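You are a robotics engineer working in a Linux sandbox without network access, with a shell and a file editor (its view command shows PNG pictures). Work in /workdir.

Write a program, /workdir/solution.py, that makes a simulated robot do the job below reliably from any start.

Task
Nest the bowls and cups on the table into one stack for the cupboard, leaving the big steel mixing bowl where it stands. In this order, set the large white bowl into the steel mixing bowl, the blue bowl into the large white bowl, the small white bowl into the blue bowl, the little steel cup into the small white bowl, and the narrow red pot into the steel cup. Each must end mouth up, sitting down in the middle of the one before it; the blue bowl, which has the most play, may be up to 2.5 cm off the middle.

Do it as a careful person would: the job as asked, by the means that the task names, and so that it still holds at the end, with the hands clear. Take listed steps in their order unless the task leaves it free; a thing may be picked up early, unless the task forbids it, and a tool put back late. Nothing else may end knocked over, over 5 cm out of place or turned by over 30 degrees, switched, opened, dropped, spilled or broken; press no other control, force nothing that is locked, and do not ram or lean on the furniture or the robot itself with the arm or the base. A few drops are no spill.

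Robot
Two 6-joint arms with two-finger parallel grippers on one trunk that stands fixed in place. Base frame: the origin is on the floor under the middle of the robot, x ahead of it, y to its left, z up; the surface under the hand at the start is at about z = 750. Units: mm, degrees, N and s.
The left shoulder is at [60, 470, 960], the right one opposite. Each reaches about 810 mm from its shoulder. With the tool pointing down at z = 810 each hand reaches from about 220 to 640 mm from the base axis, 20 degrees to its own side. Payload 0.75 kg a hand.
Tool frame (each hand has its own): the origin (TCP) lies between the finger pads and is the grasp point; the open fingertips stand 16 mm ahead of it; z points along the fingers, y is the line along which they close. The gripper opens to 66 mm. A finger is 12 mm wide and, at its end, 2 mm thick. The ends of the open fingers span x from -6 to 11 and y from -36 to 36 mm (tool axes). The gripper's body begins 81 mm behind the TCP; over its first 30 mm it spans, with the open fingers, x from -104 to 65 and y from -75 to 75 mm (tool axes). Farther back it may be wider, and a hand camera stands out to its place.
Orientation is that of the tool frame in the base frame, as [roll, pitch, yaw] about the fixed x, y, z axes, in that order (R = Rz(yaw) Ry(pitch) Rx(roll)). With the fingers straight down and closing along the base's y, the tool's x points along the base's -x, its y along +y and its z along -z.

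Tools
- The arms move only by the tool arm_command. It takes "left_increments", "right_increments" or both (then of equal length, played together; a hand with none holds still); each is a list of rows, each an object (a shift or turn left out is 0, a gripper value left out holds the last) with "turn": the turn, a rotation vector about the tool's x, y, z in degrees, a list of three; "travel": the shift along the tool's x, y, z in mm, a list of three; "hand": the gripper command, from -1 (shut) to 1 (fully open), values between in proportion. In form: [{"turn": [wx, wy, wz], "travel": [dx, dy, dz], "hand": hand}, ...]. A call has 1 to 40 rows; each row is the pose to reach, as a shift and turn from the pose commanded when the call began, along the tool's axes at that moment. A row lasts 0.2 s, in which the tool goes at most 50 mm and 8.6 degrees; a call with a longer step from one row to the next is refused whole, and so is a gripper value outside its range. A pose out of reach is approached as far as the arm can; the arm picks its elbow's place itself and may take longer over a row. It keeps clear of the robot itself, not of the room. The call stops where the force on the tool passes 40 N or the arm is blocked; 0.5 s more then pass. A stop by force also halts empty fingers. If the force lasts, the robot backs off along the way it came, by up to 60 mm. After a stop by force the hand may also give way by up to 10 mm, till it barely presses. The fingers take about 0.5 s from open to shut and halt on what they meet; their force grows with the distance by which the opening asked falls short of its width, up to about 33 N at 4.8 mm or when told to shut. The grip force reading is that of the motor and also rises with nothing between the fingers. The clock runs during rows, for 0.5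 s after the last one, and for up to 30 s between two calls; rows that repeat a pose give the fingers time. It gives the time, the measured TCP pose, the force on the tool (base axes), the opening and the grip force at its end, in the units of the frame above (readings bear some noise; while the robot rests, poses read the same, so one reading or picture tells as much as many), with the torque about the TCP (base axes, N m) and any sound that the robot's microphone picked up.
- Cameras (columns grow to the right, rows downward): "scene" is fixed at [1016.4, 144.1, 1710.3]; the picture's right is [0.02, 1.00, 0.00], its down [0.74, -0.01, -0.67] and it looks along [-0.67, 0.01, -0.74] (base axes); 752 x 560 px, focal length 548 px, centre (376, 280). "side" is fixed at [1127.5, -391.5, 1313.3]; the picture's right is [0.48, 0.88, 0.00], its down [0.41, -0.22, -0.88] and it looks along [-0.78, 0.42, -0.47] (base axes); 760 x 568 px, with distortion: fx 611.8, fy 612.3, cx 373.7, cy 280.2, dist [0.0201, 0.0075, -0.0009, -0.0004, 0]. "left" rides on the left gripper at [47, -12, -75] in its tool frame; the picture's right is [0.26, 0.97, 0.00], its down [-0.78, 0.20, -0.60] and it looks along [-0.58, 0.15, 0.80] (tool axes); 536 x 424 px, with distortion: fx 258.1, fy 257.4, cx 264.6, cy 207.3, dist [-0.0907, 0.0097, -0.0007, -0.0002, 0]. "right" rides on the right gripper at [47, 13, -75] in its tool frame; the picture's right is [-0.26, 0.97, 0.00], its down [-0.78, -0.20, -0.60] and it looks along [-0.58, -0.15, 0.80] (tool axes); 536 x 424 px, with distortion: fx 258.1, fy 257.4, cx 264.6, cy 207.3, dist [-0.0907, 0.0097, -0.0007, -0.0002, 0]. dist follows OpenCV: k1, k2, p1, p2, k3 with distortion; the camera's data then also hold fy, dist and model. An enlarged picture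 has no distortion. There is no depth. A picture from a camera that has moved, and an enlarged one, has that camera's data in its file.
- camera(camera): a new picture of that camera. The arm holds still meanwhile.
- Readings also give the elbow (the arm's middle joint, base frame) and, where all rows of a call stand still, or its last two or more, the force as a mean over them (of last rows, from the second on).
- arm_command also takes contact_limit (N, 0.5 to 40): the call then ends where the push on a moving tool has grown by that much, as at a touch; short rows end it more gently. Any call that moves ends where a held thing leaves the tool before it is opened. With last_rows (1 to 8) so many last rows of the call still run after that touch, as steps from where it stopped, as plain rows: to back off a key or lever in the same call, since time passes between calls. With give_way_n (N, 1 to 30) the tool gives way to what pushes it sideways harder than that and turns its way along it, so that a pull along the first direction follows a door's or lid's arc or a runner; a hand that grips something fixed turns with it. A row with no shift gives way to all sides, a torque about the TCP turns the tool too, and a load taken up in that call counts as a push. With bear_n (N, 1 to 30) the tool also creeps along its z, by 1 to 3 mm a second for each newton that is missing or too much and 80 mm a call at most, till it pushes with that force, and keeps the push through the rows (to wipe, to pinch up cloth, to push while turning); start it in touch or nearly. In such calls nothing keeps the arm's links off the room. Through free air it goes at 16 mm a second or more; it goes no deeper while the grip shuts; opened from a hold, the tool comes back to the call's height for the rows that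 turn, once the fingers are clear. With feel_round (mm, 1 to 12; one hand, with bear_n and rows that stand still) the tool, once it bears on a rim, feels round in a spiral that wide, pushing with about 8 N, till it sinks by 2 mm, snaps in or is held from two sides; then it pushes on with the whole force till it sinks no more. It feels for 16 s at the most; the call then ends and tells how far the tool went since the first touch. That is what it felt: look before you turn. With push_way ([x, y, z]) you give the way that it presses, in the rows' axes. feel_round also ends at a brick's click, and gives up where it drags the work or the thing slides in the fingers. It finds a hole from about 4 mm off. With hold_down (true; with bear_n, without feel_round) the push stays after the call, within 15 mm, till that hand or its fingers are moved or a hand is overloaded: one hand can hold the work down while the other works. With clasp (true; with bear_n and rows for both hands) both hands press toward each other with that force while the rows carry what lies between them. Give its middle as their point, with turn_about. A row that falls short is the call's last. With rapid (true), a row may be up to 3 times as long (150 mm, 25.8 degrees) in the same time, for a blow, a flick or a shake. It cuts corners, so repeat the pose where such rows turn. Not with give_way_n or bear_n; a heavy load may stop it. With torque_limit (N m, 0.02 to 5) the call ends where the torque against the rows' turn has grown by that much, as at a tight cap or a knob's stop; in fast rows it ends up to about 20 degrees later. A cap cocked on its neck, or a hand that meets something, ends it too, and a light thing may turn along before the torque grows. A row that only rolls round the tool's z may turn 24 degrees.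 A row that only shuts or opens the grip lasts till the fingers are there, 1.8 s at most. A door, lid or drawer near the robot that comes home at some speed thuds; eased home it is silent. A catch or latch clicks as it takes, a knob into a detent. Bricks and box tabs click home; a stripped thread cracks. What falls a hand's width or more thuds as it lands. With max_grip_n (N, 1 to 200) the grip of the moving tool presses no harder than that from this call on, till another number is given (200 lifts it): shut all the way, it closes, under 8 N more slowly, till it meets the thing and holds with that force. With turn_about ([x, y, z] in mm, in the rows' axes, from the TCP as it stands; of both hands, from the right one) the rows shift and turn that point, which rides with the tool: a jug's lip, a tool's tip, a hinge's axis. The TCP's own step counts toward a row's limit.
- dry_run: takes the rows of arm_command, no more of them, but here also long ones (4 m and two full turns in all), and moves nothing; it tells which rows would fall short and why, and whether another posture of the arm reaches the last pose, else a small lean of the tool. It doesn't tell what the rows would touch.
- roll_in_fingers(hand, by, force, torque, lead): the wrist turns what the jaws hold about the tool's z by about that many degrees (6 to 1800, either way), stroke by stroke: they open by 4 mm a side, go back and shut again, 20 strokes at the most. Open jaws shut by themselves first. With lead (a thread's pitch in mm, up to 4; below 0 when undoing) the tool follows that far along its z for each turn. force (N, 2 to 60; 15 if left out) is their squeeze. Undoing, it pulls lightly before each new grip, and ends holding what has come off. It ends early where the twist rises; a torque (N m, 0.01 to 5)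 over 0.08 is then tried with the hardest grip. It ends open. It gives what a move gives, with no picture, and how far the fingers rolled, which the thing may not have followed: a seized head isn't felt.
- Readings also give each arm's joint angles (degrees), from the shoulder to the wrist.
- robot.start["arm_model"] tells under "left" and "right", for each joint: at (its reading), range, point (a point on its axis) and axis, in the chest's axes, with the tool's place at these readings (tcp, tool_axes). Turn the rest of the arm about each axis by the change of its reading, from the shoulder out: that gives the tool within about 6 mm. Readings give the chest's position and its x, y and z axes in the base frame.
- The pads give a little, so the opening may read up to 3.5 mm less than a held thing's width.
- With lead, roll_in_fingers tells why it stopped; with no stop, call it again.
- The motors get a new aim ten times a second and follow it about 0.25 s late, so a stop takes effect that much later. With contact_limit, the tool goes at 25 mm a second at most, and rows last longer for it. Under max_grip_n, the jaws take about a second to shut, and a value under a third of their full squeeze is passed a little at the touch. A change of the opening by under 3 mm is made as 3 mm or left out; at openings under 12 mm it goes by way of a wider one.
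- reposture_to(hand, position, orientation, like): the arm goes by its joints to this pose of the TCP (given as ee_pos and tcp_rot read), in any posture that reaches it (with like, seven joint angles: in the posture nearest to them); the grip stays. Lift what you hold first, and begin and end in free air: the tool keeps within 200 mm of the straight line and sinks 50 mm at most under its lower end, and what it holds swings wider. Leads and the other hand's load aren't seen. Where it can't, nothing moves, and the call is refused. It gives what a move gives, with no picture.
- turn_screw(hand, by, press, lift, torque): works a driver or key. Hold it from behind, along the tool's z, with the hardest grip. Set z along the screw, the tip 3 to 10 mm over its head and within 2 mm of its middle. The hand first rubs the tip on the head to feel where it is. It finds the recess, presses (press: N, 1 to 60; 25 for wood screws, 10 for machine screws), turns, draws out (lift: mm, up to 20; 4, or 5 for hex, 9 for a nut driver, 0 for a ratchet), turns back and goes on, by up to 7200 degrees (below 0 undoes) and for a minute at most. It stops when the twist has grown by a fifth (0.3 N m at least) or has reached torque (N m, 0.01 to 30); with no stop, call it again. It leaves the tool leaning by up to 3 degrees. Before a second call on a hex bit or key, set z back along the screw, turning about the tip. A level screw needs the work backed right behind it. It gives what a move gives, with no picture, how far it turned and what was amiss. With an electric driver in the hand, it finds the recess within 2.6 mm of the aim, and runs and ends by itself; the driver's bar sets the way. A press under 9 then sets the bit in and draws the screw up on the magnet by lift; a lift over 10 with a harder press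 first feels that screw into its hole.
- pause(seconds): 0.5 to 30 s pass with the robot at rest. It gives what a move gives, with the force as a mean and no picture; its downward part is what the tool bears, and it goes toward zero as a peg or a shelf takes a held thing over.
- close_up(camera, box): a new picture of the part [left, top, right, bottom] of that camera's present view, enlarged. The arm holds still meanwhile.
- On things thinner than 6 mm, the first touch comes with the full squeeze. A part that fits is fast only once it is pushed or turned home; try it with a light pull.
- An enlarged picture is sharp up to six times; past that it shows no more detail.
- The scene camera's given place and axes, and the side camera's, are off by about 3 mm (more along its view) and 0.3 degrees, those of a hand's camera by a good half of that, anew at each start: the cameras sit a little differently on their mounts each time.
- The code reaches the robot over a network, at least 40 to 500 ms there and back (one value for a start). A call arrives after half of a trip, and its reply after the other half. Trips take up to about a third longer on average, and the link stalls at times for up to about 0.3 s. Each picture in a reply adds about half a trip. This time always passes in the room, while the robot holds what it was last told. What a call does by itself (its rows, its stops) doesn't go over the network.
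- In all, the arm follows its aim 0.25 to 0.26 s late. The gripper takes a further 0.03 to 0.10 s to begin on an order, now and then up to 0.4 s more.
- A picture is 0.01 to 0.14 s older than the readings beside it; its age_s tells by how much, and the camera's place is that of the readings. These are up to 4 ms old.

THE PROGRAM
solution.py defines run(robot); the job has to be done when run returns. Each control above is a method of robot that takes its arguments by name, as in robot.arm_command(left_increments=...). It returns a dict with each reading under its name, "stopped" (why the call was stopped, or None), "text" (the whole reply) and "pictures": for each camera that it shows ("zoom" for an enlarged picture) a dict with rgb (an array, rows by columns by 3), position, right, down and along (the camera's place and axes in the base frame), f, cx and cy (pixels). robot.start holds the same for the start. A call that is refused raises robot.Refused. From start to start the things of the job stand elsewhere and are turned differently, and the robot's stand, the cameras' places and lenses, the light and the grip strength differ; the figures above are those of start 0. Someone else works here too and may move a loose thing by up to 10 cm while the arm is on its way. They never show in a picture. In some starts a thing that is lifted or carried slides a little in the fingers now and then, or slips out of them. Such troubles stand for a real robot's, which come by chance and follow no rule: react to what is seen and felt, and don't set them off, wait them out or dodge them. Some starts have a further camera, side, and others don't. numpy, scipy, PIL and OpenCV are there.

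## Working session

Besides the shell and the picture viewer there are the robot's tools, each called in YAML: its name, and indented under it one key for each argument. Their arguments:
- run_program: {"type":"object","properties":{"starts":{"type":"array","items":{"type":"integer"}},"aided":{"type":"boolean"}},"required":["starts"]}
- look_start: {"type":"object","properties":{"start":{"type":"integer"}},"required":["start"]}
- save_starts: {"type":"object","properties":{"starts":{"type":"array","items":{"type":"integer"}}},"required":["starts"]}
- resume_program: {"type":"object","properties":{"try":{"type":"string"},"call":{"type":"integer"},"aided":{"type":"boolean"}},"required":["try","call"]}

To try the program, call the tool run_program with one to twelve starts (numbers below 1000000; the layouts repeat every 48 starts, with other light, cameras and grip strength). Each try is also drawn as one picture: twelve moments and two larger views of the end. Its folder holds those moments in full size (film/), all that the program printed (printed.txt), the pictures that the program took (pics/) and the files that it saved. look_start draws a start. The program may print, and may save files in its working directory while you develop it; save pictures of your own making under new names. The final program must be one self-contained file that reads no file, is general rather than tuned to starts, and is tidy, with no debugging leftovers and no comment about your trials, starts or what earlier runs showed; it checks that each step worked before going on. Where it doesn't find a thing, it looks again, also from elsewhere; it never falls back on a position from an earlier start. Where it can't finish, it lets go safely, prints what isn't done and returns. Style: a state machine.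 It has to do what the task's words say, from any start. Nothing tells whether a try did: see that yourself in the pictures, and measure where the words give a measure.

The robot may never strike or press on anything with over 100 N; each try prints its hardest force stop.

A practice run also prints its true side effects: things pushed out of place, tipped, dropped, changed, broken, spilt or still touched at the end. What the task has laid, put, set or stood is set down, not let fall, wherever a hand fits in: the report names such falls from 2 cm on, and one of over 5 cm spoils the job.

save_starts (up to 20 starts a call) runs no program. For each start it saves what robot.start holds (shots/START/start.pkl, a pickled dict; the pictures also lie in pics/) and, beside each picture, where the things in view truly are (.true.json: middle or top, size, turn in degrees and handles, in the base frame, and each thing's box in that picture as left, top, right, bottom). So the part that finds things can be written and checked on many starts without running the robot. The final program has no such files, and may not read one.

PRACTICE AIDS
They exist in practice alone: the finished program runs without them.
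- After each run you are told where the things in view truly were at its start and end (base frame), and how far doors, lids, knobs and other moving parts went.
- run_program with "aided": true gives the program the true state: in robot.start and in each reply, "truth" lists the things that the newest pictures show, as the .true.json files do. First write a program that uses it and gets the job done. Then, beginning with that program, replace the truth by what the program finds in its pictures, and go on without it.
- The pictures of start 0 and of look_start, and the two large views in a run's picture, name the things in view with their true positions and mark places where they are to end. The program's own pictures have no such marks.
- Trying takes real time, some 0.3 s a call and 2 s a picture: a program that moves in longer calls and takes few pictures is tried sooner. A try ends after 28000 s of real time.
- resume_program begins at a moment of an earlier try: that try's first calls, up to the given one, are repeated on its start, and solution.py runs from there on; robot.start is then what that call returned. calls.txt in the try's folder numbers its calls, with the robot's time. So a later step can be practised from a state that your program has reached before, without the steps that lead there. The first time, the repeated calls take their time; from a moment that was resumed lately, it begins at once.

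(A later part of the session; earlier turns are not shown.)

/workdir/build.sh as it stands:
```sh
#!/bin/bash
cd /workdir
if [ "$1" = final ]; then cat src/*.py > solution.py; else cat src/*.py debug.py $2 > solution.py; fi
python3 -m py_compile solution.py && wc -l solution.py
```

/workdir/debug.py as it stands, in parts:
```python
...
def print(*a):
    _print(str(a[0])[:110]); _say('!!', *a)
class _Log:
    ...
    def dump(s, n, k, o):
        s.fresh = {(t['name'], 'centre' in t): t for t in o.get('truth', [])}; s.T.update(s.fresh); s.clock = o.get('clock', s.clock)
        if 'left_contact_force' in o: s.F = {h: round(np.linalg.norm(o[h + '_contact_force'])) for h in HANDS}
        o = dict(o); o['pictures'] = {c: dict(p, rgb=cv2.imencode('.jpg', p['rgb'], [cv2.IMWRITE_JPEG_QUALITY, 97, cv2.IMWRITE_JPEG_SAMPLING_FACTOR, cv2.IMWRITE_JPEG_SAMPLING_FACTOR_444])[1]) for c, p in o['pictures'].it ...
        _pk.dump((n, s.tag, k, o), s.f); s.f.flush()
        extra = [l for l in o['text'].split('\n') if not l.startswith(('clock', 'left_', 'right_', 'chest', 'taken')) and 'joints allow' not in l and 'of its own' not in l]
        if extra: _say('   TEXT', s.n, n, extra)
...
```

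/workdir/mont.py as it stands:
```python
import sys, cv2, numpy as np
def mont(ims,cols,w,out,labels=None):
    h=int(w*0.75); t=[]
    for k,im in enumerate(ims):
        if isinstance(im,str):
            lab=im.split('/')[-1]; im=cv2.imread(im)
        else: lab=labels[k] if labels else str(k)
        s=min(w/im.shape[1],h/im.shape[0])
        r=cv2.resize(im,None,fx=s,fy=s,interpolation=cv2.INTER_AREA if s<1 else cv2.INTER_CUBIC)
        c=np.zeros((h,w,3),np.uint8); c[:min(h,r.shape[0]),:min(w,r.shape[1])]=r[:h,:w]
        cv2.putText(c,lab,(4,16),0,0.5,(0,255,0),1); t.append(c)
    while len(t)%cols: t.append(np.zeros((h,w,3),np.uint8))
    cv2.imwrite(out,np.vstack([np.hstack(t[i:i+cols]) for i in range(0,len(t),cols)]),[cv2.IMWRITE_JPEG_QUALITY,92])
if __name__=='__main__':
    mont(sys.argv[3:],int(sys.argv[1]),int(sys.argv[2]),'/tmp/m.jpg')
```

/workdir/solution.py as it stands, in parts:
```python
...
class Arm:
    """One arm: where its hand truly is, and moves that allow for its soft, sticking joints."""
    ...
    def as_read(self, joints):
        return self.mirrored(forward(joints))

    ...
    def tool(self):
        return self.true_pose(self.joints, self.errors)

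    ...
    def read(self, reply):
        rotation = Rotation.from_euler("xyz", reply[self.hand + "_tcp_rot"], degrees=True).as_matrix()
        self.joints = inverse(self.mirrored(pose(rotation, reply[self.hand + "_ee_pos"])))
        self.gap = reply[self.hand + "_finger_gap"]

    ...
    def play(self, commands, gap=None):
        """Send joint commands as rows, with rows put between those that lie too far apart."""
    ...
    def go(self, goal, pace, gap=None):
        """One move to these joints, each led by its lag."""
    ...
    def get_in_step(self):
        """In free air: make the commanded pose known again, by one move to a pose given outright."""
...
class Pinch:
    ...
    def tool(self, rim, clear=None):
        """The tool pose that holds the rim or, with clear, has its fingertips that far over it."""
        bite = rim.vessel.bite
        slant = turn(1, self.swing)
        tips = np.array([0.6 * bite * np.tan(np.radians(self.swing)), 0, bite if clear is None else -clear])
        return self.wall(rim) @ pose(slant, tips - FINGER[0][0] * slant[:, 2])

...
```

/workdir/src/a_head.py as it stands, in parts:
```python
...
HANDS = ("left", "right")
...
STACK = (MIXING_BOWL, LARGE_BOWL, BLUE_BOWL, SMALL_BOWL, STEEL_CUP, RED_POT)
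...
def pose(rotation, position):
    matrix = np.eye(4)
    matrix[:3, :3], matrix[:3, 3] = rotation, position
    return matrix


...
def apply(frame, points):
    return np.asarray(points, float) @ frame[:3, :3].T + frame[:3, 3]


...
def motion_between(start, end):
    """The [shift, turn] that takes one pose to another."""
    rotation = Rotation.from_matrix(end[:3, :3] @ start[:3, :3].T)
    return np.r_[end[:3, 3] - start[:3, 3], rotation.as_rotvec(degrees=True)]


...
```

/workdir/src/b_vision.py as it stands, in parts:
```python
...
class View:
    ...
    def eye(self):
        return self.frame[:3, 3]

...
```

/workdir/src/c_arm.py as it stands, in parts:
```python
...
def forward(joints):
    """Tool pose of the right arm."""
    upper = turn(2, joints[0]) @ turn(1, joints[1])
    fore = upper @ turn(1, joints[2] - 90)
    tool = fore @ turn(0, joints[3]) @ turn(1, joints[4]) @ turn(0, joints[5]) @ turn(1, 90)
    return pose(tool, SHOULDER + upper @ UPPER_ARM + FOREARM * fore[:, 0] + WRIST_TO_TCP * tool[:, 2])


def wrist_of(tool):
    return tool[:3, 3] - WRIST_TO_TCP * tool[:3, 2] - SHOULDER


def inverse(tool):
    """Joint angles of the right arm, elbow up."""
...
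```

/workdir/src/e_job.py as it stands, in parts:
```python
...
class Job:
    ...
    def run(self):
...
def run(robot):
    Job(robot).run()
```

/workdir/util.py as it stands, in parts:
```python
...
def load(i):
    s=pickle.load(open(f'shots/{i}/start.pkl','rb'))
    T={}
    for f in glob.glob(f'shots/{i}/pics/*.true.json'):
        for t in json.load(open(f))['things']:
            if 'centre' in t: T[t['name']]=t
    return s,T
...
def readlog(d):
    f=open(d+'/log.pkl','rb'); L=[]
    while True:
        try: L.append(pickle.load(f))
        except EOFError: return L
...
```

```bash
cd /workdir && cat util.py && cat > t_lag.py <<'EOF'
from dev import *
import pickle
def rows_of(run):
    rows=[]; cmd={}; prev={}; held={h:0 for h in HANDS}; heldc={}
    i=-1
    for (n,tag,k,o) in readlog(run):
        if n=='state':
            held[k['hand']]=k['held'][0] if k['held'] else 0; heldc[k['hand']]=k['held'] and k['held'][1]
            continue
        i+=1
        for h in HANDS:
            if h+'_joint angles' not in o: continue
            m=np.diag([1,-1 if h=='left' else 1,1,1])
            T=pose(Rot.from_euler('xyz',o[h+'_tcp_rot'],degrees=True).as_matrix(),o[h+'_ee_pos'])
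            j=inverse(m@T@m)
            mine=False
            if n=='reposture_to' and k['hand']==h:
                cmd[h]=pose(Rot.from_euler('xyz',k['orientation'],degrees=True).as_matrix(),k['position']); mine=True
            if h+'_increments' in k and cmd.get(h) is not None:
                r=k[h+'_increments'][-1]; cmd[h]=cmd[h]@pose(Rot.from_rotvec(r['turn'],degrees=True).as_matrix(),r['travel']); mine=True
                if o['stopped'] or 'out of reach' in o['text']: cmd[h]=None; mine=False
            if mine:
                F=np.array(o[h+'_contact_force']); M=np.array(o[h+'_torque'])
                if h=='left': F=F*[1,-1,1]; M=M*[-1,1,-1]
                J=np.array([motion_between(forward(j),forward(j+0.01*e))*100 for e in np.eye(6)])
                tau=J[:,:3]@F*57.3/1000+J[:,3:]@M
                hv=held[h] if o[h+'_finger_gap']<11 else 0
                tq=np.zeros(6)
                if hv:
                    c=heldc[h]*[1,m[1,1],1]
                    tq=-STACK[hv].weight*np.degrees([apply(forward(j+e)-forward(j),c)[2] for e in np.eye(6)])/1000
                rows.append(dict(run=run[5:],i=i,tag=tag,h=h[0],j=j,d=j-prev.get(h,j),lag=j-inverse(m@cmd[h]@m),tau=tau,F=F,held=hv,tq=tq,gap=o[h+'_finger_gap']))
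            prev[h]=j
    return rows
if __name__=='__main__':
    rows=sum((rows_of(r) for r in sys.argv[1:]),[])
    pickle.dump(rows,open('/tmp/lag.pkl','wb'))
    import matplotlib; matplotlib.use('Agg'); import matplotlib.pyplot as plt
EOF
python3 -c "import matplotlib; print(matplotlib.__version__)"; sed -i '$ d' t_lag.py; python3 t_lag.py runs/010_start* runs/011_start* && python3 - <<'EOF'
import pickle,numpy as np
np.set_printoptions(precision=2,suppress=True,linewidth=200)
R=pickle.load(open('/tmp/lag.pkl','rb')); print(len(R))
for key in sorted({(r['run'],r['h']) for r in R}):
    S=[r for r in R if (r['run'],r['h'])==key]
    if len(S)<20: continue
    j=np.radians([r['j'] for r in S]); lag=np.array([r['lag'] for r in S]); tau=np.array([r['tau'] for r in S])
    g2=np.cos(j[:,1]+j[:,2]-np.pi/2); g1=np.sin(j[:,1]+0.197)
    out=f'{key} {len(S)}'
    for a,X in ((0,[lag[:,0],1+0*g1]),(1,[lag[:,1],g1,g2,1+0*g1]),(2,[lag[:,2],g2,1+0*g1])):
        X=np.array(X).T; c=np.linalg.lstsq(X,tau[:,a],rcond=None)[0]; out+=f' | {c} sd {np.std(X@c-tau[:,a]):.2f}'
    print(out)
EOF
```

```text
import pickle, json, numpy as np, glob, os
NAMES=['steel mixing bowl','serving bowl','fruit bowl','cereal bowl','dosing cup','spoon pot']
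def load(i):
    s=pickle.load(open(f'shots/{i}/start.pkl','rb'))
    T={}
    for f in glob.glob(f'shots/{i}/pics/*.true.json'):
        for t in json.load(open(f))['things']:
            if 'centre' in t: T[t['name']]=t
    return s,T
import cv2
def loadpic(path):
    p=json.load(open(path[:-4]+'.json'))
    for k in ('position','right','down','along','dist'):
        if k in p: p[k]=np.array(p[k],float)
    p['rgb']=cv2.imread(path)[:,:,::-1].copy()
    return p
def proj(p,X):
    d=np.asarray(X,float)-p['position']
    z=d@p['along']; x=d@p['right']/z; y=d@p['down']/z
    if 'dist' in p:
        k1,k2,p1,p2,k3=p['dist']; r2=x*x+y*y; k=1+k1*r2+k2*r2*r2
        x,y=x*k+2*p1*x*y+p2*(r2+2*x*x),y*k+p1*(r2+2*y*y)+2*p2*x*y
    return np.stack([p['cx']+p['f']*x,p['cy']+p.get('fy',p['f'])*y],-1)
def readlog(d):
    f=open(d+'/log.pkl','rb'); L=[]
    while True:
        try: L.append(pickle.load(f))
        except EOFError: return L
from scipy.spatial.transform import Rotation as Rot
def camtool(o,p,h):
    R=Rot.from_euler('xyz',o[h+'_tcp_rot'],degrees=True).as_matrix()
    q=dict(p); q['position']=R.T@(p['position']-o[h+'_ee_pos'])
    for k in ('right','down','along'): q[k]=R.T@p[k]
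    return q
396
('010_start2', 'l') 20 | [1.3  0.06] sd 0.32 | [ 2.13 -0.16  4.97 -5.84] sd 2.18 | [ 6.89 -4.38  1.51] sd 2.23
('010_start9', 'r') 65 | [ 1.64 -0.02] sd 0.73 | [ 0.94 -0.36  1.31 -1.79] sd 2.52 | [ 5.9  -3.47  1.16] sd 2.67
('011_start1', 'l') 64 | [0.85 0.26] sd 0.52 | [ 1.52 -2.14  5.43 -6.3 ] sd 2.22 | [ 3.54  7.65 -7.37] sd 2.67
('011_start1', 'r') 26 | [1.02 0.03] sd 0.35 | [ 1.47 -0.28 -1.14  0.2 ] sd 2.04 | [ 2.45 -3.56  2.83] sd 3.36
('011_start2', 'l') 22 | [1.09 0.12] sd 0.27 | [ 1.76  0.2   5.15 -5.48] sd 1.37 | [ 6.22  0.32 -2.38] sd 1.63
('011_start5', 'l') 55 | [ 2.   -0.01] sd 0.48 | [ 1.6  -0.59  4.41 -5.45] sd 2.30 | [ 6.18 -2.28  0.15] sd 3.00
('011_start5', 'r') 35 | [1.52 0.07] sd 0.87 | [ 1.81  0.64  4.5  -6.4 ] sd 1.95 | [ 3.77  1.1  -1.75] sd 3.04Traceback (most recent call last):
  File "<string>", line 1, in <module>
    import matplotlib; print(matplotlib.__version__)
    ^^^^^^^^^^^^^^^^^
ModuleNotFoundError: No module named 'matplotlib'
```

```bash
cd /workdir && python3 - <<'EOF'
import pickle,numpy as np
np.set_printoptions(precision=2,suppress=True,linewidth=200)
R=pickle.load(open('/tmp/lag.pkl','rb')); print(len(R))
for r in R:
    if (r['run'],r['h']) in (('011_start5','l'),('011_start1','r')) and r['j'][2]<90:
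        print(r['run'][4:],r['i'],r['tag'][:5],r['held'],r['j'][1:3].round(),'d',r['d'][1:3].round(2),'lag',r['lag'][1:3],'tau',r['tau'][[1,2,4]].round(1),'F',round(np.linalg.norm(r['F'])))
EOF
```

```text
396
start1 5 prepa 0 [25. 47.] d [-0.08 -0.13] lag [2.37 0.48] tau [4.  3.6 0.9] F 13
start1 52 carry 2 [42. 43.] d [ 31.86 -51.45] lag [0.91 0.52] tau [2.8 5.2 4.5] F 19
start1 55 lower 2 [50. 44.] d [7.97 0.29] lag [0.47 1.03] tau [1.9 3.7 3.3] F 14
start1 57 lower 2 [54. 42.] d [ 4.52 -1.76] lag [0.76 0.31] tau [-1.2  0.1  1.1] F 5
start1 65 lift 2 [42. 42.] d [ 0.2  -0.64] lag [3.61 0.51] tau [6.7 4.5 1.4] F 11
start1 67 carry 2 [42. 44.] d [-0.37  1.82] lag [ 2.41 -0.02] tau [-2.  -5.5 -4.6] F 26
start1 70 lower 2 [50. 43.] d [ 8.63 -0.75] lag [0.67 0.35] tau [-0.1  1.3  1.8] F 6
start1 72 lower 2 [54. 44.] d [3.17 1.04] lag [0.52 0.49] tau [-2.2 -2.2 -0.8] F 8
start1 78 lift 2 [39. 45.] d [-0.08 -0.52] lag [3.3  0.64] tau [ 4.4  1.5 -0.4] F 10
start1 80 carry 2 [41. 45.] d [1.3  0.23] lag [0.07 0.84] tau [-1.4 -1.5 -1. ] F 4
start1 83 lower 2 [50. 44.] d [ 9.12 -0.6 ] lag [0.07 1.65] tau [0.1 2.1 2.5] F 10
start1 85 lower 2 [54. 42.] d [ 4.62 -1.77] lag [0.97 0.04] tau [2.  4.5 4.1] F 18
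start1 86 lower 2 [54. 44.] d [-0.55  1.29] lag [2.36 0.81] tau [-1.5 -5.7 -5.1] F 29
start1 87 lower 2 [54. 44.] d [-0.4   0.02] lag [3.57 1.22] tau [ 3.8 -1.  -3.2] F 19
start1 90 relea 2 [53. 44.] d [-0.01  0.48] lag [ 2.03 -0.38] tau [-2.6 -4.6 -3.3] F 20
start1 92 relea 0 [53. 44.] d [-0.02  0.05] lag [ 2.01 -0.33] tau [2.7 4.3 3. ] F 17
start1 93 relea 0 [51. 44.] d [-2.87 -0.03] lag [3.17 0.73] tau [ 3.6  1.4 -0.6] F 7
start1 94 relea 0 [45. 44.] d [-5.88 -0.14] lag [3.24 0.49] tau [4.9 3.  0.4] F 9
start5 1 prepa 0 [12. 75.] d [-0.07  0.13] lag [2.13 0.9 ] tau [ 3.1  1.8 -0.3] F 7
start5 2 prepa 0 [15. 72.] d [ 3.03 -2.77] lag [0.14 0.81] tau [1.4 5.4 2.8] F 22
start5 19 lift 1 [11. 87.] d [-10.87 -16.23] lag [3.46 1.1 ] tau [7.7 5.5 0.7] F 17
start5 22 carry 1 [32. 54.] d [ 21.21 -32.41] lag [1.19 0.85] tau [5.7 8.6 6. ] F 25
start5 25 lower 1 [37. 63.] d [5.44 8.56] lag [1.13 0.25] tau [2.  2.3 1.5] F 4
start5 28 lower 1 [39. 67.] d [1.98 4.23] lag [1.09 0.21] tau [-1.1 -1.2 -0. ] F 5
start5 29 lower 1 [39. 67.] d [0.05 0.14] lag [2.69 0.27] tau [ 1.2 -3.1 -2.7] F 18
start5 32 relea 1 [40. 68.] d [0.45 0.64] lag [1.03 0.09] tau [-1.2 -1.5 -0.3] F 5
start5 34 relea 0 [40. 68.] d [ 0.02 -0.02] lag [1.05 0.07] tau [-0.4  1.7  1.6] F 9
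start5 35 relea 0 [35. 69.] d [-5.26  0.95] lag [2.78 0.01] tau [-0.2 -5.8 -4.9] F 24
start5 36 relea 0 [33. 65.] d [-1.18 -4.09] lag [2.91 0.68] tau [4.4 2.9 0.3] F 9
start5 78 carry 3 [41. 47.] d [ 60.52 -81.11] lag [0.28 0.99] tau [-1.2  0.   0.9] F 4
start5 81 lower 3 [48. 46.] d [ 7.65 -0.47] lag [0.36 0.82] tau [-1.1 -0.3  0.5] F 3
start5 83 lower 3 [53. 45.] d [ 4.52 -1.58] lag [0.59 0.65] tau [1.8 4.4 4. ] F 18
start5 84 lower 3 [53. 45.] d [-0.16  0.09] lag [1.98 0.71] tau [-0.9 -3.5 -3. ] F 18
start5 86 relea 3 [53. 45.] d [0.42 0.7 ] lag [0.3  0.53] tau [-2.5 -1.8 -0.5] F 5
start5 88 relea 0 [53. 45.] d [ 0.18 -0.02] lag [0.48 0.5 ] tau [3.2 7.  5.5] F 30
start5 89 relea 0 [51. 46.] d [-2.55  0.32] lag [3.2  0.36] tau [5.  3.  0.4] F 9
start5 90 relea 0 [44. 46.] d [-6.93  0.16] lag [3.04 0.74] tau [5.2 3.1 0.3] F 9
start5 104 carry 4 [46. 39.] d [ 32.43 -52.95] lag [0.16 0.9 ] tau [-2.  -0.2  1.1] F 6
start5 107 lower 4 [52. 40.] d [5.43 0.56] lag [0.08 1.07] tau [-1.8 -0.3  0.9] F 5
start5 109 lower 4 [56. 38.] d [ 4.44 -1.75] lag [0.47 0.1 ] tau [-3.6 -2.3 -0.5] F 7
start5 110 lower 4 [56. 39.] d [-0.12  0.68] lag [1.94 0.14] tau [-3.7 -5.7 -4.3] F 24
start5 114 lift 4 [45. 39.] d [ 0.04 -0.72] lag [3.04 0.22] tau [6.2 4.7 1.9] F 13
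start5 116 carry 4 [46. 40.] d [1.53 0.97] lag [0.81 0.08] tau [-3.5 -3.7 -2.1] F 12
start5 119 lower 4 [51. 40.] d [4.79 0.11] lag [0.37 0.34] tau [-1.9 -0.5  0.6] F 5
start5 121 lower 4 [56. 40.] d [ 4.55 -0.79] lag [0.54 0.66] tau [2.5 5.6 5.1] F 25
start5 122 lower 4 [56. 39.] d [ 0.1  -0.98] lag [1.98 0.17] tau [ 0.2 -1.1 -1.1] F 9
start5 123 lower 4 [56. 39.] d [-0.11  0.69] lag [1.86 0.01] tau [-3.3 -5.3 -4. ] F 23
start5 124 lower 4 [56. 39.] d [ 0.03 -0.18] lag [ 1.91 -0.  ] tau [5.4 6.6 4.4] F 24
start5 125 lower 4 [56. 40.] d [-0.06  0.48] lag [1.85 0.26] tau [-2.9 -5.1 -3.9] F 23
start5 127 relea 4 [56. 39.] d [ 0.53 -0.29] lag [0.04 0.5 ] tau [-1.5  1.7  2.9] F 16
start5 129 relea 0 [56. 39.] d [0.39 0.05] lag [0.43 0.55] tau [1.6 4.5 4. ] F 24
start5 130 relea 0 [54. 39.] d [-2.52  0.02] lag [3.53 0.15] tau [5.6 3.3 0.6] F 9
start5 131 relea 0 [48. 40.] d [-5.51  0.34] lag [3.15 0.41] tau [ 0.8 -2.9 -3.4] F 22
```

```bash
cd /workdir && python3 - <<'EOF'
from dev import *
import pickle
R=pickle.load(open('/tmp/lag.pkl','rb')); print(len(R))
for r in R:
    j=r['j']; J=np.array([(wrist_of(forward(j+0.01*e))-wrist_of(forward(j)))*100 for e in np.eye(6)[:3]])
    r['t3']=J@r['F']*57.3/1000
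pickle.dump(R,open('/tmp/lag.pkl','wb'))
for key in sorted({(r['run'],r['h']) for r in R}):
    S=[r for r in R if (r['run'],r['h'])==key]
    if len(S)<20: continue
    j=np.radians([r['j'] for r in S]); lag=np.array([r['lag'] for r in S]); tau=np.array([r['t3'] for r in S])
    g2=np.cos(j[:,1]+j[:,2]-np.pi/2); g1=np.sin(j[:,1]+0.197)
    out=f'{key} {len(S)}'
    for a,X in ((0,[lag[:,0],1+0*g1]),(1,[lag[:,1],g1,g2,1+0*g1]),(2,[lag[:,2],g2,1+0*g1])):
        X=np.array(X).T; c=np.linalg.lstsq(X,tau[:,a],rcond=None)[0]; out+=f' | {c} sd {np.std(X@c-tau[:,a]):.2f}'
    print(out)
for r in R:
    if (r['run'],r['h']) in (('011_start5','l'),('011_start1','r')) and r['j'][2]<90:
        print(r['run'][4:],r['i'],r['tag'][:5],r['held'],r['j'][1:3].round(),'d',r['d'][[1,2,4]].round(2),'lag',r['lag'][[1,2,4]],'tau',r['t3'][1:].round(1),'F',round(np.linalg.norm(r['F'])))
EOF
```

```text
396
('010_start2', 'l') 20 | [1.23 0.05] sd 0.23 | [ 2.91 -1.5   0.16 -1.84] sd 0.79 | [ 4.73 -2.05  0.18] sd 0.72
('010_start9', 'r') 65 | [ 1.36 -0.02] sd 0.30 | [ 2.51 -2.53 -0.1  -1.02] sd 0.88 | [ 2.64  0.69 -1.38] sd 1.13
('011_start1', 'l') 64 | [0.71 0.18] sd 0.29 | [ 2.46 -3.    0.49 -2.43] sd 1.10 | [ 2.15  6.76 -6.3 ] sd 1.28
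('011_start1', 'r') 26 | [0.92 0.03] sd 0.32 | [ 2.4  -2.81  0.97 -1.7 ] sd 0.90 | [ 1.4  -0.44  0.26] sd 1.48
('011_start2', 'l') 22 | [1.06 0.11] sd 0.22 | [ 2.55 -1.79 -0.49 -0.92] sd 0.43 | [ 4.03  1.58 -2.89] sd 0.92
('011_start5', 'l') 55 | [1.53 0.01] sd 0.29 | [ 2.52 -2.46  0.93 -2.25] sd 0.53 | [ 2.74  2.11 -2.93] sd 1.48
('011_start5', 'r') 35 | [0.98 0.15] sd 0.29 | [ 2.55 -1.86  1.04 -2.97] sd 0.78 | [ 1.9   4.13 -4.35] sd 1.58
start1 5 prepa 0 [25. 47.] d [-0.08 -0.13 -0.15] lag [2.37 0.48 0.08] tau [3.  2.6] F 13
start1 52 carry 2 [42. 43.] d [ 31.86 -51.45  18.62] lag [0.91 0.52 0.57] tau [-1.7  0.7] F 19
start1 55 lower 2 [50. 44.] d [ 7.97  0.29 -3.34] lag [0.47 1.03 0.28] tau [-1.5  0.4] F 14
start1 57 lower 2 [54. 42.] d [ 4.52 -1.76 -1.23] lag [0.76 0.31 0.41] tau [-2.4 -1. ] F 5
start1 65 lift 2 [42. 42.] d [ 0.2  -0.64  0.24] lag [3.61 0.51 0.82] tau [5.3 3.1] F 11
start1 67 carry 2 [42. 44.] d [-0.37  1.82  0.23] lag [ 2.41 -0.02  0.3 ] tau [ 2.5 -0.9] F 26
start1 70 lower 2 [50. 43.] d [ 8.63 -0.75 -2.16] lag [0.67 0.35 0.48] tau [-1.9 -0.5] F 6
start1 72 lower 2 [54. 44.] d [ 3.17  1.04 -3.  ] lag [ 0.52  0.49 -0.02] tau [-1.4 -1.3] F 8
start1 78 lift 2 [39. 45.] d [-0.08 -0.52 -0.  ] lag [3.3  0.64 0.6 ] tau [4.9 2. ] F 10
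start1 80 carry 2 [41. 45.] d [1.3  0.23 2.06] lag [ 0.07  0.84 -0.41] tau [-0.4 -0.5] F 4
start1 83 lower 2 [50. 44.] d [ 9.12 -0.6  -2.69] lag [ 0.07  1.65 -0.25] tau [-2.4 -0.4] F 10
start1 85 lower 2 [54. 42.] d [ 4.62 -1.77 -0.74] lag [0.97 0.04 0.8 ] tau [-2.1  0.4] F 18
start1 86 lower 2 [54. 44.] d [-0.55  1.29 -1.43] lag [ 2.36  0.81 -0.17] tau [ 3.6 -0.7] F 29
start1 87 lower 2 [54. 44.] d [-0.4   0.02  0.37] lag [ 3.57  1.22 -0.54] tau [7.  2.2] F 19
start1 90 relea 2 [53. 44.] d [-0.01  0.48 -1.68] lag [ 2.03 -0.38  0.73] tau [ 0.6 -1.4] F 20
start1 92 relea 0 [53. 44.] d [-0.02  0.05  0.37] lag [ 2.01 -0.33  1.1 ] tau [-0.3  1.3] F 17
start1 93 relea 0 [51. 44.] d [-2.87 -0.03  3.31] lag [ 3.17  0.73 -0.09] tau [4.1 1.9] F 7
start1 94 relea 0 [45. 44.] d [-5.88 -0.14  1.52] lag [3.24 0.49 0.05] tau [4.6 2.7] F 9
start5 1 prepa 0 [12. 75.] d [-0.07  0.13 -0.05] lag [2.13 0.9  0.08] tau [3.4 2.1] F 7
start5 2 prepa 0 [15. 72.] d [ 3.03 -2.77 13.74] lag [ 0.14  0.81 -0.32] tau [-1.4  2.6] F 22
start5 19 lift 1 [11. 87.] d [-10.87 -16.23  26.27] lag [3.46 1.1  0.42] tau [7.1 4.9] F 17
start5 22 carry 1 [32. 54.] d [ 21.21 -32.41   5.24] lag [1.19 0.85 0.94] tau [-0.3  2.6] F 25
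start5 25 lower 1 [37. 63.] d [  5.44   8.56 -10.91] lag [1.13 0.25 0.72] tau [0.5 0.8] F 4
start5 28 lower 1 [39. 67.] d [ 1.98  4.23 -6.72] lag [1.09 0.21 0.5 ] tau [-1.  -1.2] F 5
start5 29 lower 1 [39. 67.] d [0.05 0.14 0.11] lag [2.69 0.27 0.21] tau [ 3.8 -0.5] F 18
start5 32 relea 1 [40. 68.] d [ 0.45  0.64 -1.2 ] lag [1.03 0.09 0.58] tau [-0.9 -1.2] F 5
start5 34 relea 0 [40. 68.] d [ 0.02 -0.02 -0.01] lag [1.05 0.07 0.57] tau [-1.9  0.2] F 9
start5 35 relea 0 [35. 69.] d [-5.26  0.95  4.51] lag [ 2.78  0.01 -0.18] tau [ 4.7 -1. ] F 24
start5 36 relea 0 [33. 65.] d [-1.18 -4.09  5.67] lag [2.91 0.68 0.09] tau [4.1 2.6] F 9
start5 78 carry 3 [41. 47.] d [ 60.52 -81.11  14.94] lag [ 0.28  0.99 -0.24] tau [-2.1 -0.9] F 4
start5 81 lower 3 [48. 46.] d [ 7.65 -0.47 -2.3 ] lag [ 0.36  0.82 -0.18] tau [-1.7 -0.8] F 3
start5 83 lower 3 [53. 45.] d [ 4.52 -1.58 -0.31] lag [0.59 0.65 0.44] tau [-2.2  0.4] F 18
start5 84 lower 3 [53. 45.] d [-0.16  0.09 -0.85] lag [ 1.98  0.71 -0.08] tau [ 2.1 -0.5] F 18
start5 86 relea 3 [53. 45.] d [ 0.42  0.7  -1.03] lag [ 0.3   0.53 -0.23] tau [-2.  -1.3] F 5
start5 88 relea 0 [53. 45.] d [ 0.18 -0.02  0.24] lag [0.48 0.5  0.01] tau [-2.3  1.5] F 30
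start5 89 relea 0 [51. 46.] d [-2.55  0.32  2.94] lag [3.2  0.36 0.13] tau [4.6 2.6] F 9
start5 90 relea 0 [44. 46.] d [-6.93  0.16  1.74] lag [3.04 0.74 0.12] tau [4.9 2.8] F 9
start5 104 carry 4 [46. 39.] d [ 32.43 -52.95  17.64] lag [ 0.16  0.9  -0.2 ] tau [-3.1 -1.2] F 6
start5 107 lower 4 [52. 40.] d [ 5.43  0.56 -2.02] lag [ 0.08  1.07 -0.25] tau [-2.7 -1.1] F 5
start5 109 lower 4 [56. 38.] d [ 4.44 -1.75 -0.88] lag [0.47 0.1  0.2 ] tau [-3.1 -1.8] F 7
start5 110 lower 4 [56. 39.] d [-0.12  0.68 -0.42] lag [1.94 0.14 0.  ] tau [ 0.5 -1.5] F 24
start5 114 lift 4 [45. 39.] d [ 0.04 -0.72  0.22] lag [3.04 0.22 0.53] tau [4.3 2.9] F 13
start5 116 carry 4 [46. 40.] d [ 1.53  0.97 -0.99] lag [0.81 0.08 0.19] tau [-1.5 -1.6] F 12
start5 119 lower 4 [51. 40.] d [ 4.79  0.11 -1.95] lag [0.37 0.34 0.17] tau [-2.5 -1.1] F 5
start5 121 lower 4 [56. 40.] d [ 4.55 -0.79 -0.76] lag [0.54 0.66 0.56] tau [-2.5  0.6] F 25
start5 122 lower 4 [56. 39.] d [ 0.1  -0.98 -0.35] lag [1.98 0.17 0.43] tau [1.3 0. ] F 9
start5 123 lower 4 [56. 39.] d [-0.11  0.69 -0.27] lag [1.86 0.01 0.19] tau [ 0.7 -1.3] F 23
start5 124 lower 4 [56. 39.] d [ 0.03 -0.18  0.96] lag [ 1.91 -0.    0.66] tau [1.1 2.3] F 24
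start5 125 lower 4 [56. 40.] d [-0.06  0.48 -0.91] lag [1.85 0.26 0.09] tau [ 1.  -1.2] F 23
start5 127 relea 4 [56. 39.] d [ 0.53 -0.29 -0.13] lag [0.04 0.5  0.3 ] tau [-4.4 -1.1] F 16
start5 129 relea 0 [56. 39.] d [ 0.39  0.05 -0.43] lag [ 0.43  0.55 -0.13] tau [-2.3  0.6] F 24
start5 130 relea 0 [54. 39.] d [-2.52  0.02  1.62] lag [3.53 0.15 0.5 ] tau [5.  2.7] F 9
start5 131 relea 0 [48. 40.] d [-5.51  0.34  0.55] lag [3.15 0.41 0.19] tau [4.2 0.5] F 22
```

```bash
cd /workdir && cat > exp3.py <<'EOF'

def run(robot):
    np.set_printoptions(precision=2, suppress=True, linewidth=250)
    out=open('exp.txt','w')
    class W:
        start=robot.start; Refused=robot.Refused
        def __getattr__(s,n):
            def call(**k):
                s.last=getattr(robot,n)(**k); return s.last
            return call
    w=W(); arm=Arm(w,'right')
    def show(tag):
        o=w.last; j=arm.joints; J=np.array([(wrist_of(forward(j+0.01*e))-wrist_of(forward(j)))*100 for e in np.eye(6)[:3]])
        ex={k:v for k,v in o.items() if 'mean' in k and 'right' in k}
        print(tag,j,np.delete(o['right_joint angles'],2)[1:3],'lag',(j-arm.commanded)[[1,2,4]],'tau',(J@o['right_contact_force']*57.3/1000).round(1),round(np.linalg.norm(o['right_contact_force'])),[(J@v*57.3/1000).round(1) for v in ex.values()],file=out,flush=True)
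    arm.get_in_step(); show('step')
    arm.go(np.array([10,15,40,0,100,-90.]),30); show('go')
    arm.go(np.array([10,25,44,0,100,-90.]),30); show('go')
    print(w.last['text'],file=out)
    base=arm.commanded.copy()
    def P(d,n,tag):
        try: arm.play([base+np.r_[0,d,0,0,0]]*n)
        except Trouble as t: print(t,file=out)
        show(tag)
    P([-1.4,0],3,'relax')
    print(w.last['text'],file=out)
    for i in range(4): arm.read(w.pause(seconds=1)); show('pause')
    for i in range(6): P([-1.4,0],1,'same1')
    for i in range(6): P([-1.4,0],8,'same8')
    for e in np.arange(0,-2,-0.2): P([-1.4,e],3,f'e{e:.1f}')
    for e in np.arange(-2,0.1,0.2): P([-1.4,e],3,f'e{e:.1f}')
EOF
cat src/*.py exp3.py > solution.py
```

```text
(no output)
```

run_program:
  starts: [5]
  aided: true

```text
start 5: the program ran to its end; ended at 62 s after 41 calls; force stops 0; side effects: none; picture: runs/012_start5/film.png
truly, at the start (base frame, mm): serving bowl middle [570.0, 260.0, 808.0], turned -90.0 degrees; mixing bowl top [530.0, 0.0, 754.0], turned -90.0 degrees; fruit bowl middle [550.0, -250.0, 786.0], turned -90.0 degrees; serving bowl top [570.0, 260.0, 761.0], turned -90.0 degrees; cereal bowl middle [306.0, 229.0, 785.0], turned -91.0 degrees; fruit bowl top [550.0, -250.0, 761.0], turned -90.0 degrees; dosing cup middle [288.0, 9.0, 788.0], turned 21.0 degrees; bowl top [306.0, 229.0, 761.0], turned -91.0 degrees; spoon pot middle [280.0, -336.0, 793.0], turned -21.0 degrees; grinder cup top [288.0, 9.0, 754.0], turned 21.0 degrees; steel mixing bowl middle [530.0, 0.0, 812.0], turned -90.0 degrees
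truly, at the end (base frame, mm): serving bowl middle [570.0, 260.0, 808.0], turned -90.0 degrees; mixing bowl top [530.0, 0.0, 754.0], turned -90.0 degrees; fruit bowl middle [550.0, -250.0, 786.0], turned -90.0 degrees; serving bowl top [570.0, 260.0, 761.0], turned -90.0 degrees; cereal bowl middle [306.0, 229.0, 785.0], turned -91.0 degrees; fruit bowl top [550.0, -250.0, 761.0], turned -90.0 degrees; dosing cup middle [288.0, 9.0, 788.0], turned 21.0 degrees; bowl top [306.0, 229.0, 761.0], turned -91.0 degrees; spoon pot middle [280.0, -336.0, 793.0], turned -21.0 degrees; grinder cup top [288.0, 9.0, 754.0], turned 21.0 degrees; steel mixing bowl middle [530.0, 0.0, 812.0], turned -90.0 degrees
```

```bash
cd /workdir && cut -c1-200 runs/012_start5/exp.txt | grep -v "^left"; ./build.sh
```

```text
step [ 59.8   11.5   65.5   -0.08 103.53  59.68] [11.6 65.4] lag [2.14 0.42 0.24] tau [0.3 3.2 2.6] 10 []
go [  9.88  14.75  40.46   0.1   99.59 -89.96] [14.9 40.3] lag [-0.15  0.87 -0.28] tau [ 0.1 -1.8 -1.6] 10 []
go [ 10.07  25.52  43.8    0.04 100.37 -90.22] [25.5 43.8] lag [0.48 0.35 0.25] tau [-0.2 -1.6  0.5] 15 []
clock: 11.5
right_ee_pos: [552.1, -382.5, 1114.2]
right_tcp_rot: [-169.7, 0.0, -79.7]
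right_contact_force: [-13.4, -2.9, -6.8]
right_torque: [-0.02, 0.41, 0.09]
right_finger_gap: 66.0
right_finger_force: 0.1
right_joint angles: [10.1, 25.5, 0.0, 43.8, 0.0, 100.3, -90.3]
right_elbow: [239.9, -438.0, 1205.0]
right joints allow a turn about the tool's z of: [260.0, -80.0]
chest position: [0.1, 0.1, 959.9]
chest axes: [[1.0, 0.0, 0.0], [0.0, 1.0, 0.0], [0.0, 0.0, 1.0]]
relax [ 10.08  25.43  43.64   0.04 100.34 -90.21] [25.5 43.5] lag [1.78 0.18 0.22] tau [-0.   1.   1.9] 17 [array([-0.3,  0.9,  2. ])]
clock: 12.7
right_ee_pos: [552.2, -382.4, 1116.0]
right_tcp_rot: [-169.4, 0.0, -79.7]
right_contact_force: [-12.6, -2.3, -11.8]
right_mean force: [-13.09, -3.06, -12.25]
right_torque: [0.15, -0.34, 0.07]
right_finger_gap: 66.0
right_finger_force: 0.0
right_joint angles: [10.1, 25.5, 0.0, 43.5, 0.0, 100.4, -90.3]
right_elbow: [239.9, -438.0, 1205.0]
right joints allow a turn about the tool's z of: [260.0, -80.0]
chest position: [0.1, 0.1, 959.9]
chest axes: [[1.0, 0.0, 0.0], [0.0, 1.0, 0.0], [0.0, 0.0, 1.0]]
pause [ 10.08  25.43  43.64   0.04 100.34 -90.21] [25.5 43.5] lag [1.78 0.18 0.22] tau [-0.4  1.2  2. ] 17 [array([-0.3,  1.1,  2. ])]
pause [ 10.08  25.43  43.64   0.04 100.34 -90.21] [25.5 43.5] lag [1.78 0.18 0.22] tau [-0.   1.2  2. ] 17 [array([-0.2,  1.2,  2. ])]
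pause [ 10.08  25.43  43.64   0.04 100.34 -90.21] [25.5 43.5] lag [1.78 0.18 0.22] tau [0.2 1.5 2.2] 17 [array([-0.3,  1.3,  2. ])]
pause [ 10.08  25.43  43.64   0.04 100.34 -90.21] [25.5 43.5] lag [1.78 0.18 0.22] tau [-0.2  1.3  2.1] 17 [array([-0.2,  1.2,  2. ])]
same1 [ 10.08  25.43  43.64   0.04 100.34 -90.21] [25.5 43.5] lag [1.78 0.18 0.22] tau [-1.   1.8  2.3] 17 [array([-0.2,  1.1,  2. ])]
same1 [ 10.08  25.43  43.64   0.04 100.34 -90.21] [25.5 43.5] lag [1.78 0.18 0.22] tau [0.5 1.  1.9] 17 [array([-0.3,  1.3,  2.1])]
same1 [ 10.08  25.43  43.64   0.04 100.34 -90.21] [25.5 43.5] lag [1.78 0.18 0.22] tau [-0.5  1.4  2. ] 16 [array([-0.3,  1.3,  2. ])]
same1 [ 10.08  25.44  43.59   0.04 100.37 -90.21] [25.5 43.5] lag [1.79 0.14 0.25] tau [-0.3  1.2  2. ] 17 [array([-0.3,  1. ,  1.9])]
same1 [ 10.08  25.44  43.59   0.04 100.37 -90.21] [25.5 43.5] lag [1.79 0.14 0.25] tau [-0.3  0.9  1.9] 18 [array([-0.3,  1.4,  2.1])]
same1 [ 10.08  25.44  43.59   0.04 100.37 -90.21] [25.5 43.5] lag [1.79 0.14 0.25] tau [-0.4  1.6  2.2] 17 [array([-0.4,  1.2,  2. ])]
same8 [ 10.08  25.44  43.59   0.04 100.37 -90.21] [25.5 43.5] lag [1.79 0.14 0.25] tau [-0.6  1.2  2. ] 17 [array([-0.2,  1.3,  2.1])]
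same8 [ 10.08  25.44  43.59   0.04 100.37 -90.21] [25.5 43.5] lag [1.79 0.14 0.25] tau [0.  1.8 2.3] 17 [array([-0.4,  1.2,  2. ])]
same8 [ 10.08  25.44  43.59   0.04 100.37 -90.21] [25.5 43.5] lag [1.79 0.14 0.25] tau [-0.3  1.3  2. ] 16 [array([-0.3,  1.2,  2. ])]
same8 [ 10.08  25.44  43.59   0.04 100.37 -90.21] [25.5 43.5] lag [1.79 0.14 0.25] tau [-0.4  1.3  2. ] 16 [array([-0.3,  1.2,  2. ])]
same8 [ 10.08  25.44  43.59   0.04 100.37 -90.21] [25.5 43.5] lag [1.79 0.14 0.25] tau [-0.3  0.7  1.6] 16 [array([-0.3,  1.3,  2. ])]
same8 [ 10.08  25.44  43.59   0.04 100.37 -90.21] [25.5 43.5] lag [1.79 0.14 0.25] tau [-0.7  1.7  2.2] 16 [array([-0.4,  1.2,  2. ])]
e0.0 [ 10.08  25.44  43.59   0.04 100.37 -90.21] [25.5 43.5] lag [1.79 0.14 0.25] tau [-0.3  1.1  1.9] 16 [array([-0.2,  1.4,  2.1])]
e-0.2 [ 10.1   25.41  43.43  -0.06 100.37 -90.23] [25.6 43.2] lag [1.76 0.18 0.25] tau [-0.5  1.5  2.2] 18 [array([-0.1,  1.5,  2.1])]
e-0.4 [ 10.09  25.46  43.04  -0.06 100.41 -90.24] [25.6 42.9] lag [ 1.81 -0.01  0.29] tau [-0.3  1.1  2. ] 17 [array([-0.3,  1.3,  1.8])]
e-0.6 [ 10.09  25.42  43.09  -0.06 100.38 -90.24] [25.5 42.9] lag [1.78 0.24 0.27] tau [-0.4  1.1 -0.5] 13 [array([-0.3,  1.3, -0.3])]
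e-0.8 [ 10.09  25.46  43.04  -0.06 100.41 -90.24] [25.6 42.9] lag [1.81 0.39 0.29] tau [-0.5  1.1  1.1] 7 [array([0. , 1.8, 1.1])]
e-1.0 [ 10.09  25.5   43.18  -0.06 100.02 -90.24] [25.5 43.2] lag [ 1.85  0.73 -0.1 ] tau [-0.   2.5  0.4] 11 [array([-0. ,  2.5,  0.1])]
e-1.2 [ 10.07  25.46  42.71  -0.05 100.23 -90.25] [25.6 42.6] lag [1.81 0.46 0.11] tau [-0.   1.8  2. ] 15 [array([-0. ,  1.7,  2. ])]
e-1.4 [ 10.1   25.52  42.47  -0.06 100.01 -90.23] [25.5 42.5] lag [ 1.87  0.42 -0.11] tau [ 0.   2.4 -1.1] 28 [array([-0. ,  2.1, -0.6])]
e-1.6 [ 10.1   25.53  42.43  -0.06 100.04 -90.23] [25.6 42.5] lag [ 1.88  0.57 -0.08] tau [ 0.1  2.6 -0.1] 17 [array([-0.1,  2.5, -0.1])]
e-1.8 [ 10.09  25.43  42.16  -0.05 100.11 -90.24] [25.6 42. ] lag [ 1.79  0.51 -0.01] tau [ 0.2  1.9 -0.1] 14 [array([-0.1,  1.7,  0.8])]
e-2.0 [ 10.09  25.45  42.11  -0.05 100.14 -90.24] [25.6 42. ] lag [1.8  0.66 0.02] tau [0.1 1.6 1.6] 10 [array([0.1, 1.6, 1.5])]
e-1.8 [ 10.08  25.5   42.16  -0.05 100.05 -90.25] [25.6 42.1] lag [ 1.85  0.5  -0.07] tau [ 0.1  2.3 -1.1] 28 [array([ 0.2,  2.2, -0.7])]
e-1.6 [ 10.07  25.44  42.6   -0.05  99.75 -90.25] [25.5 42.5] lag [ 1.79  0.75 -0.37] tau [-0.3  2.6 -1.1] 30 [array([-0.2,  2.6, -1.1])]
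e-1.4 [ 10.1   25.36  42.73   0.16  99.7  -90.25] [25.5 42.5] lag [ 1.72  0.68 -0.42] tau [-0.3  3.  -0.6] 26 [array([ 0.3,  2.6, -0.6])]
e-1.2 [ 10.08  25.49  42.54  -0.05  99.88 -90.25] [25.6 42.5] lag [ 1.84  0.28 -0.24] tau [-0.5  2.2  0.4] 9 [array([-0.1,  2.3,  0.3])]
e-1.0 [ 10.07  25.43  42.64  -0.05 100.03 -90.25] [25.5 42.5] lag [ 1.78  0.19 -0.09] tau [-0.3  2.  -0.1] 14 [array([0. , 2.2, 0.1])]
e-0.8 [ 10.07  25.44  43.19  -0.05 100.06 -90.26] [25.5 43.1] lag [ 1.79  0.54 -0.05] tau [ 0.4  2.1 -1.3] 28 [array([ 0.2,  1.9, -1.2])]
e-0.6 [ 10.09  25.4   43.64  -0.06  99.76 -90.24] [25.5 43.5] lag [ 1.75  0.79 -0.36] tau [-0.1  3.2 -0.9] 30 [array([-0.1,  2.6, -1.1])]
e-0.4 [ 10.08  25.34  43.82  -0.06  99.64 -90.25] [25.5 43.6] lag [ 1.69  0.76 -0.48] tau [-0.3  2.5  0.2] 14 [array([-0.3,  2.5,  0.2])]
e-0.2 [ 10.07  25.4   43.15  -0.06 100.55 -90.26] [25.6 42.9] lag [ 1.75 -0.1   0.43] tau [-0.2  1.2  2.1] 18 [array([-0.2,  1.2,  1.8])]
e-0.0 [ 10.08  25.36  43.34  -0.06 100.4  -90.25] [25.5 43.1] lag [ 1.71 -0.11  0.28] tau [ 0.3  1.7 -1.1] 24 [array([ 0.1,  1.3, -1.2])]
1276 solution.py
```

```bash
cd /workdir && cat > exp3.py <<'EOF'

def run(robot):
    np.set_printoptions(precision=2, suppress=True, linewidth=250)
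    out=open('exp.txt','w')
    class W:
        start=robot.start; Refused=robot.Refused
        def __getattr__(s,n):
            def call(**k):
                s.last=getattr(robot,n)(**k); return s.last
            return call
    w=W(); arm=Arm(w,'right')
    def show(tag):
        o=w.last; j=arm.joints; J=np.array([(wrist_of(forward(j+0.01*e))-wrist_of(forward(j)))*100 for e in np.eye(6)[:3]])
        print(tag,j[[1,2,4]],'lag',(j-arm.commanded)[[1,2,4]],'tau',(J@o['right_contact_force']*57.3/1000)[1:].round(1),round(np.linalg.norm(o['right_contact_force'])),(o['stopped'] or '')[:18],file=out,flush=True)
    arm.get_in_step()
    arm.go(np.array([10,15,34,0,80,-90.]),30); show('go')
    arm.go(np.array([10,40,37,0,80,-90.]),30); show('go')
    base=arm.commanded.copy()
    def P(rows,tag):
        try: arm.play([base+np.r_[0,d,0,0,0] for d in rows])
        except Trouble as t:
            show(tag)
            goal=base+np.r_[0,rows[-1],0,0,0]; tool=arm.as_read(goal)
            arm.read(w.reposture_to(hand='right',position=tool[:3,3].tolist(),orientation=Rotation.from_matrix(tool[:3,:3]).as_euler('xyz',degrees=True).tolist(),like=np.insert(goal,2,0).tolist())); arm.commanded=goal
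            return
        show(tag)
    for i in range(4):
        P([[-1.5,0]]+[[-3-0.5*k,0] for k in range(13)],'fixed up')
        P([[-7.5,0]]+[[-6+0.5*k,0] for k in range(13)],'fixed down')
    for i in range(4):
        P([[-1.5,-1.4]]+[[-3-0.5*k,-1.4-0.05*k] for k in range(13)],'slow up')
        P([[-7.5,-0.6]]+[[-6+0.5*k,-0.6+0.05*k] for k in range(13)],'slow down')
    for i in range(4):
        P([[-1.5,-1.4]]+[[-3-0.5*k,-1.4-0.25*k] for k in range(13)],'fast up')
        P([[-7.5,-3.0]]+[[-6+0.5*k,-3+0.25*k] for k in range(13)],'fast down')
EOF
cat src/*.py exp3.py > solution.py
```

```text
(no output)
```

run_program:
  starts: [5]
  aided: true

```text
start 5: the program ran to its end; ended at 95 s after 27 calls; force stops 0; side effects: none; picture: runs/013_start5/film.png
truly, at the start (base frame, mm): serving bowl middle [570.0, 260.0, 808.0], turned -90.0 degrees; mixing bowl top [530.0, 0.0, 754.0], turned -90.0 degrees; fruit bowl middle [550.0, -250.0, 786.0], turned -90.0 degrees; serving bowl top [570.0, 260.0, 761.0], turned -90.0 degrees; cereal bowl middle [306.0, 229.0, 785.0], turned -91.0 degrees; fruit bowl top [550.0, -250.0, 761.0], turned -90.0 degrees; dosing cup middle [288.0, 9.0, 788.0], turned 21.0 degrees; bowl top [306.0, 229.0, 761.0], turned -91.0 degrees; spoon pot middle [280.0, -336.0, 793.0], turned -21.0 degrees; grinder cup top [288.0, 9.0, 754.0], turned 21.0 degrees; steel mixing bowl middle [530.0, 0.0, 812.0], turned -90.0 degrees
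truly, at the end (base frame, mm): serving bowl middle [570.0, 260.0, 808.0], turned -90.0 degrees; mixing bowl top [530.0, 0.0, 754.0], turned -90.0 degrees; fruit bowl middle [550.0, -250.0, 786.0], turned -90.0 degrees; serving bowl top [570.0, 260.0, 761.0], turned -90.0 degrees; cereal bowl middle [306.0, 229.0, 785.0], turned -91.0 degrees; fruit bowl top [550.0, -250.0, 761.0], turned -90.0 degrees; dosing cup middle [288.0, 9.0, 788.0], turned 21.0 degrees; bowl top [306.0, 229.0, 761.0], turned -91.0 degrees; spoon pot middle [280.0, -336.0, 793.0], turned -21.0 degrees; grinder cup top [288.0, 9.0, 754.0], turned 21.0 degrees; steel mixing bowl middle [530.0, 0.0, 812.0], turned -90.0 degrees; lid middle [900.0, -90.0, 893.0], turned -90.0 degrees; hot sauce bottle middle [900.0, -90.0, 824.0], turned -90.0 degrees
```

```bash
cd /workdir && cut -c1-200 runs/013_start5/exp.txt; ./build.sh
```

```text
go [14.64 34.94 79.43] lag [-0.26  1.35 -0.44] tau [-1.8 -0.1] 14 
go [40.53 36.98 80.39] lag [0.41 0.03 0.18] tau [-1.9 -1.5] 9 
fixed up [34.04 36.82 80.74] lag [ 2.92 -0.13  0.52] tau [4.2 0.8] 20 
fixed down [40.57 37.53 80.31] lag [0.45 0.58 0.09] tau [-1.8  1.1] 29 
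fixed up [33.84 37.04 80.42] lag [2.72 0.09 0.21] tau [3.7 0.7] 18 
fixed down [40.23 37.77 79.81] lag [ 0.11  0.82 -0.41] tau [-1.9 -1.6] 10 
fixed up [33.8  37.23 80.37] lag [2.68 0.28 0.15] tau [3.2 1. ] 10 
fixed down [40.33 37.54 79.93] lag [ 0.21  0.59 -0.29] tau [-2.6 -0.9] 7 
fixed up [34.05 37.   80.66] lag [2.93 0.05 0.44] tau [3.9 0.7] 19 
fixed down [40.34 37.5  80.06] lag [ 0.22  0.55 -0.15] tau [-2.2 -1.6] 9 
slow up [33.95 34.9  80.45] lag [ 2.83 -0.05  0.24] tau [3.1 1.1] 9 
slow down [40.43 37.56 80.11] lag [ 0.31  0.61 -0.1 ] tau [-2.1 -0.1] 13 
slow up [33.79 35.07 80.45] lag [2.67 0.12 0.23] tau [ 3.3 -0.4] 34 
slow down [40.77 37.31 80.32] lag [0.65 0.36 0.1 ] tau [-2.   1.1] 31 
slow up [34.   35.27 80.54] lag [2.88 0.32 0.32] tau [3.5 0.8] 16 
slow down [40.14 38.24 79.63] lag [ 0.02  1.29 -0.59] tau [-1.9  0.4] 20 
slow up [33.59 35.29 80.23] lag [2.47 0.34 0.01] tau [ 3.8 -0.2] 34 
slow down [40.43 37.61 79.96] lag [ 0.31  0.66 -0.25] tau [-2.  -0.3] 11 
fast up [33.41 33.68 79.91] lag [ 2.29  1.13 -0.31] tau [3.9 2.2] 8 
fast down [40.42 37.37 79.81] lag [ 0.3   0.42 -0.41] tau [-2.  -0.5] 8 
fast up [33.71 32.99 80.31] lag [2.59 0.44 0.09] tau [3.9 0.2] 32 
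fast down [40.48 37.03 80.39] lag [0.36 0.08 0.18] tau [-2.9 -2. ] 10 
fast up [33.81 32.96 80.53] lag [2.69 0.41 0.32] tau [3.5 1.4] 9 
fast down [40.24 37.63 80.04] lag [ 0.12  0.68 -0.18] tau [-2.5 -1.7] 9 
fast up [33.98 32.91 80.52] lag [2.86 0.36 0.3 ] tau [3.9 1.7] 8 
fast down [40.58 37.13 80.2 ] lag [ 0.46  0.18 -0.02] tau [-2.  -0.5] 8 
1276 solution.py
```

```bash
cd /workdir && python3 mont.py 2 1400 runs/011_start2/v020_afar.jpg runs/011_start2/v026_afar.jpg runs/011_start2/v029_afar.jpg runs/011_start2/v037_inspect.jpg
```

```text
(no output)
```

View /tmp/m.jpg

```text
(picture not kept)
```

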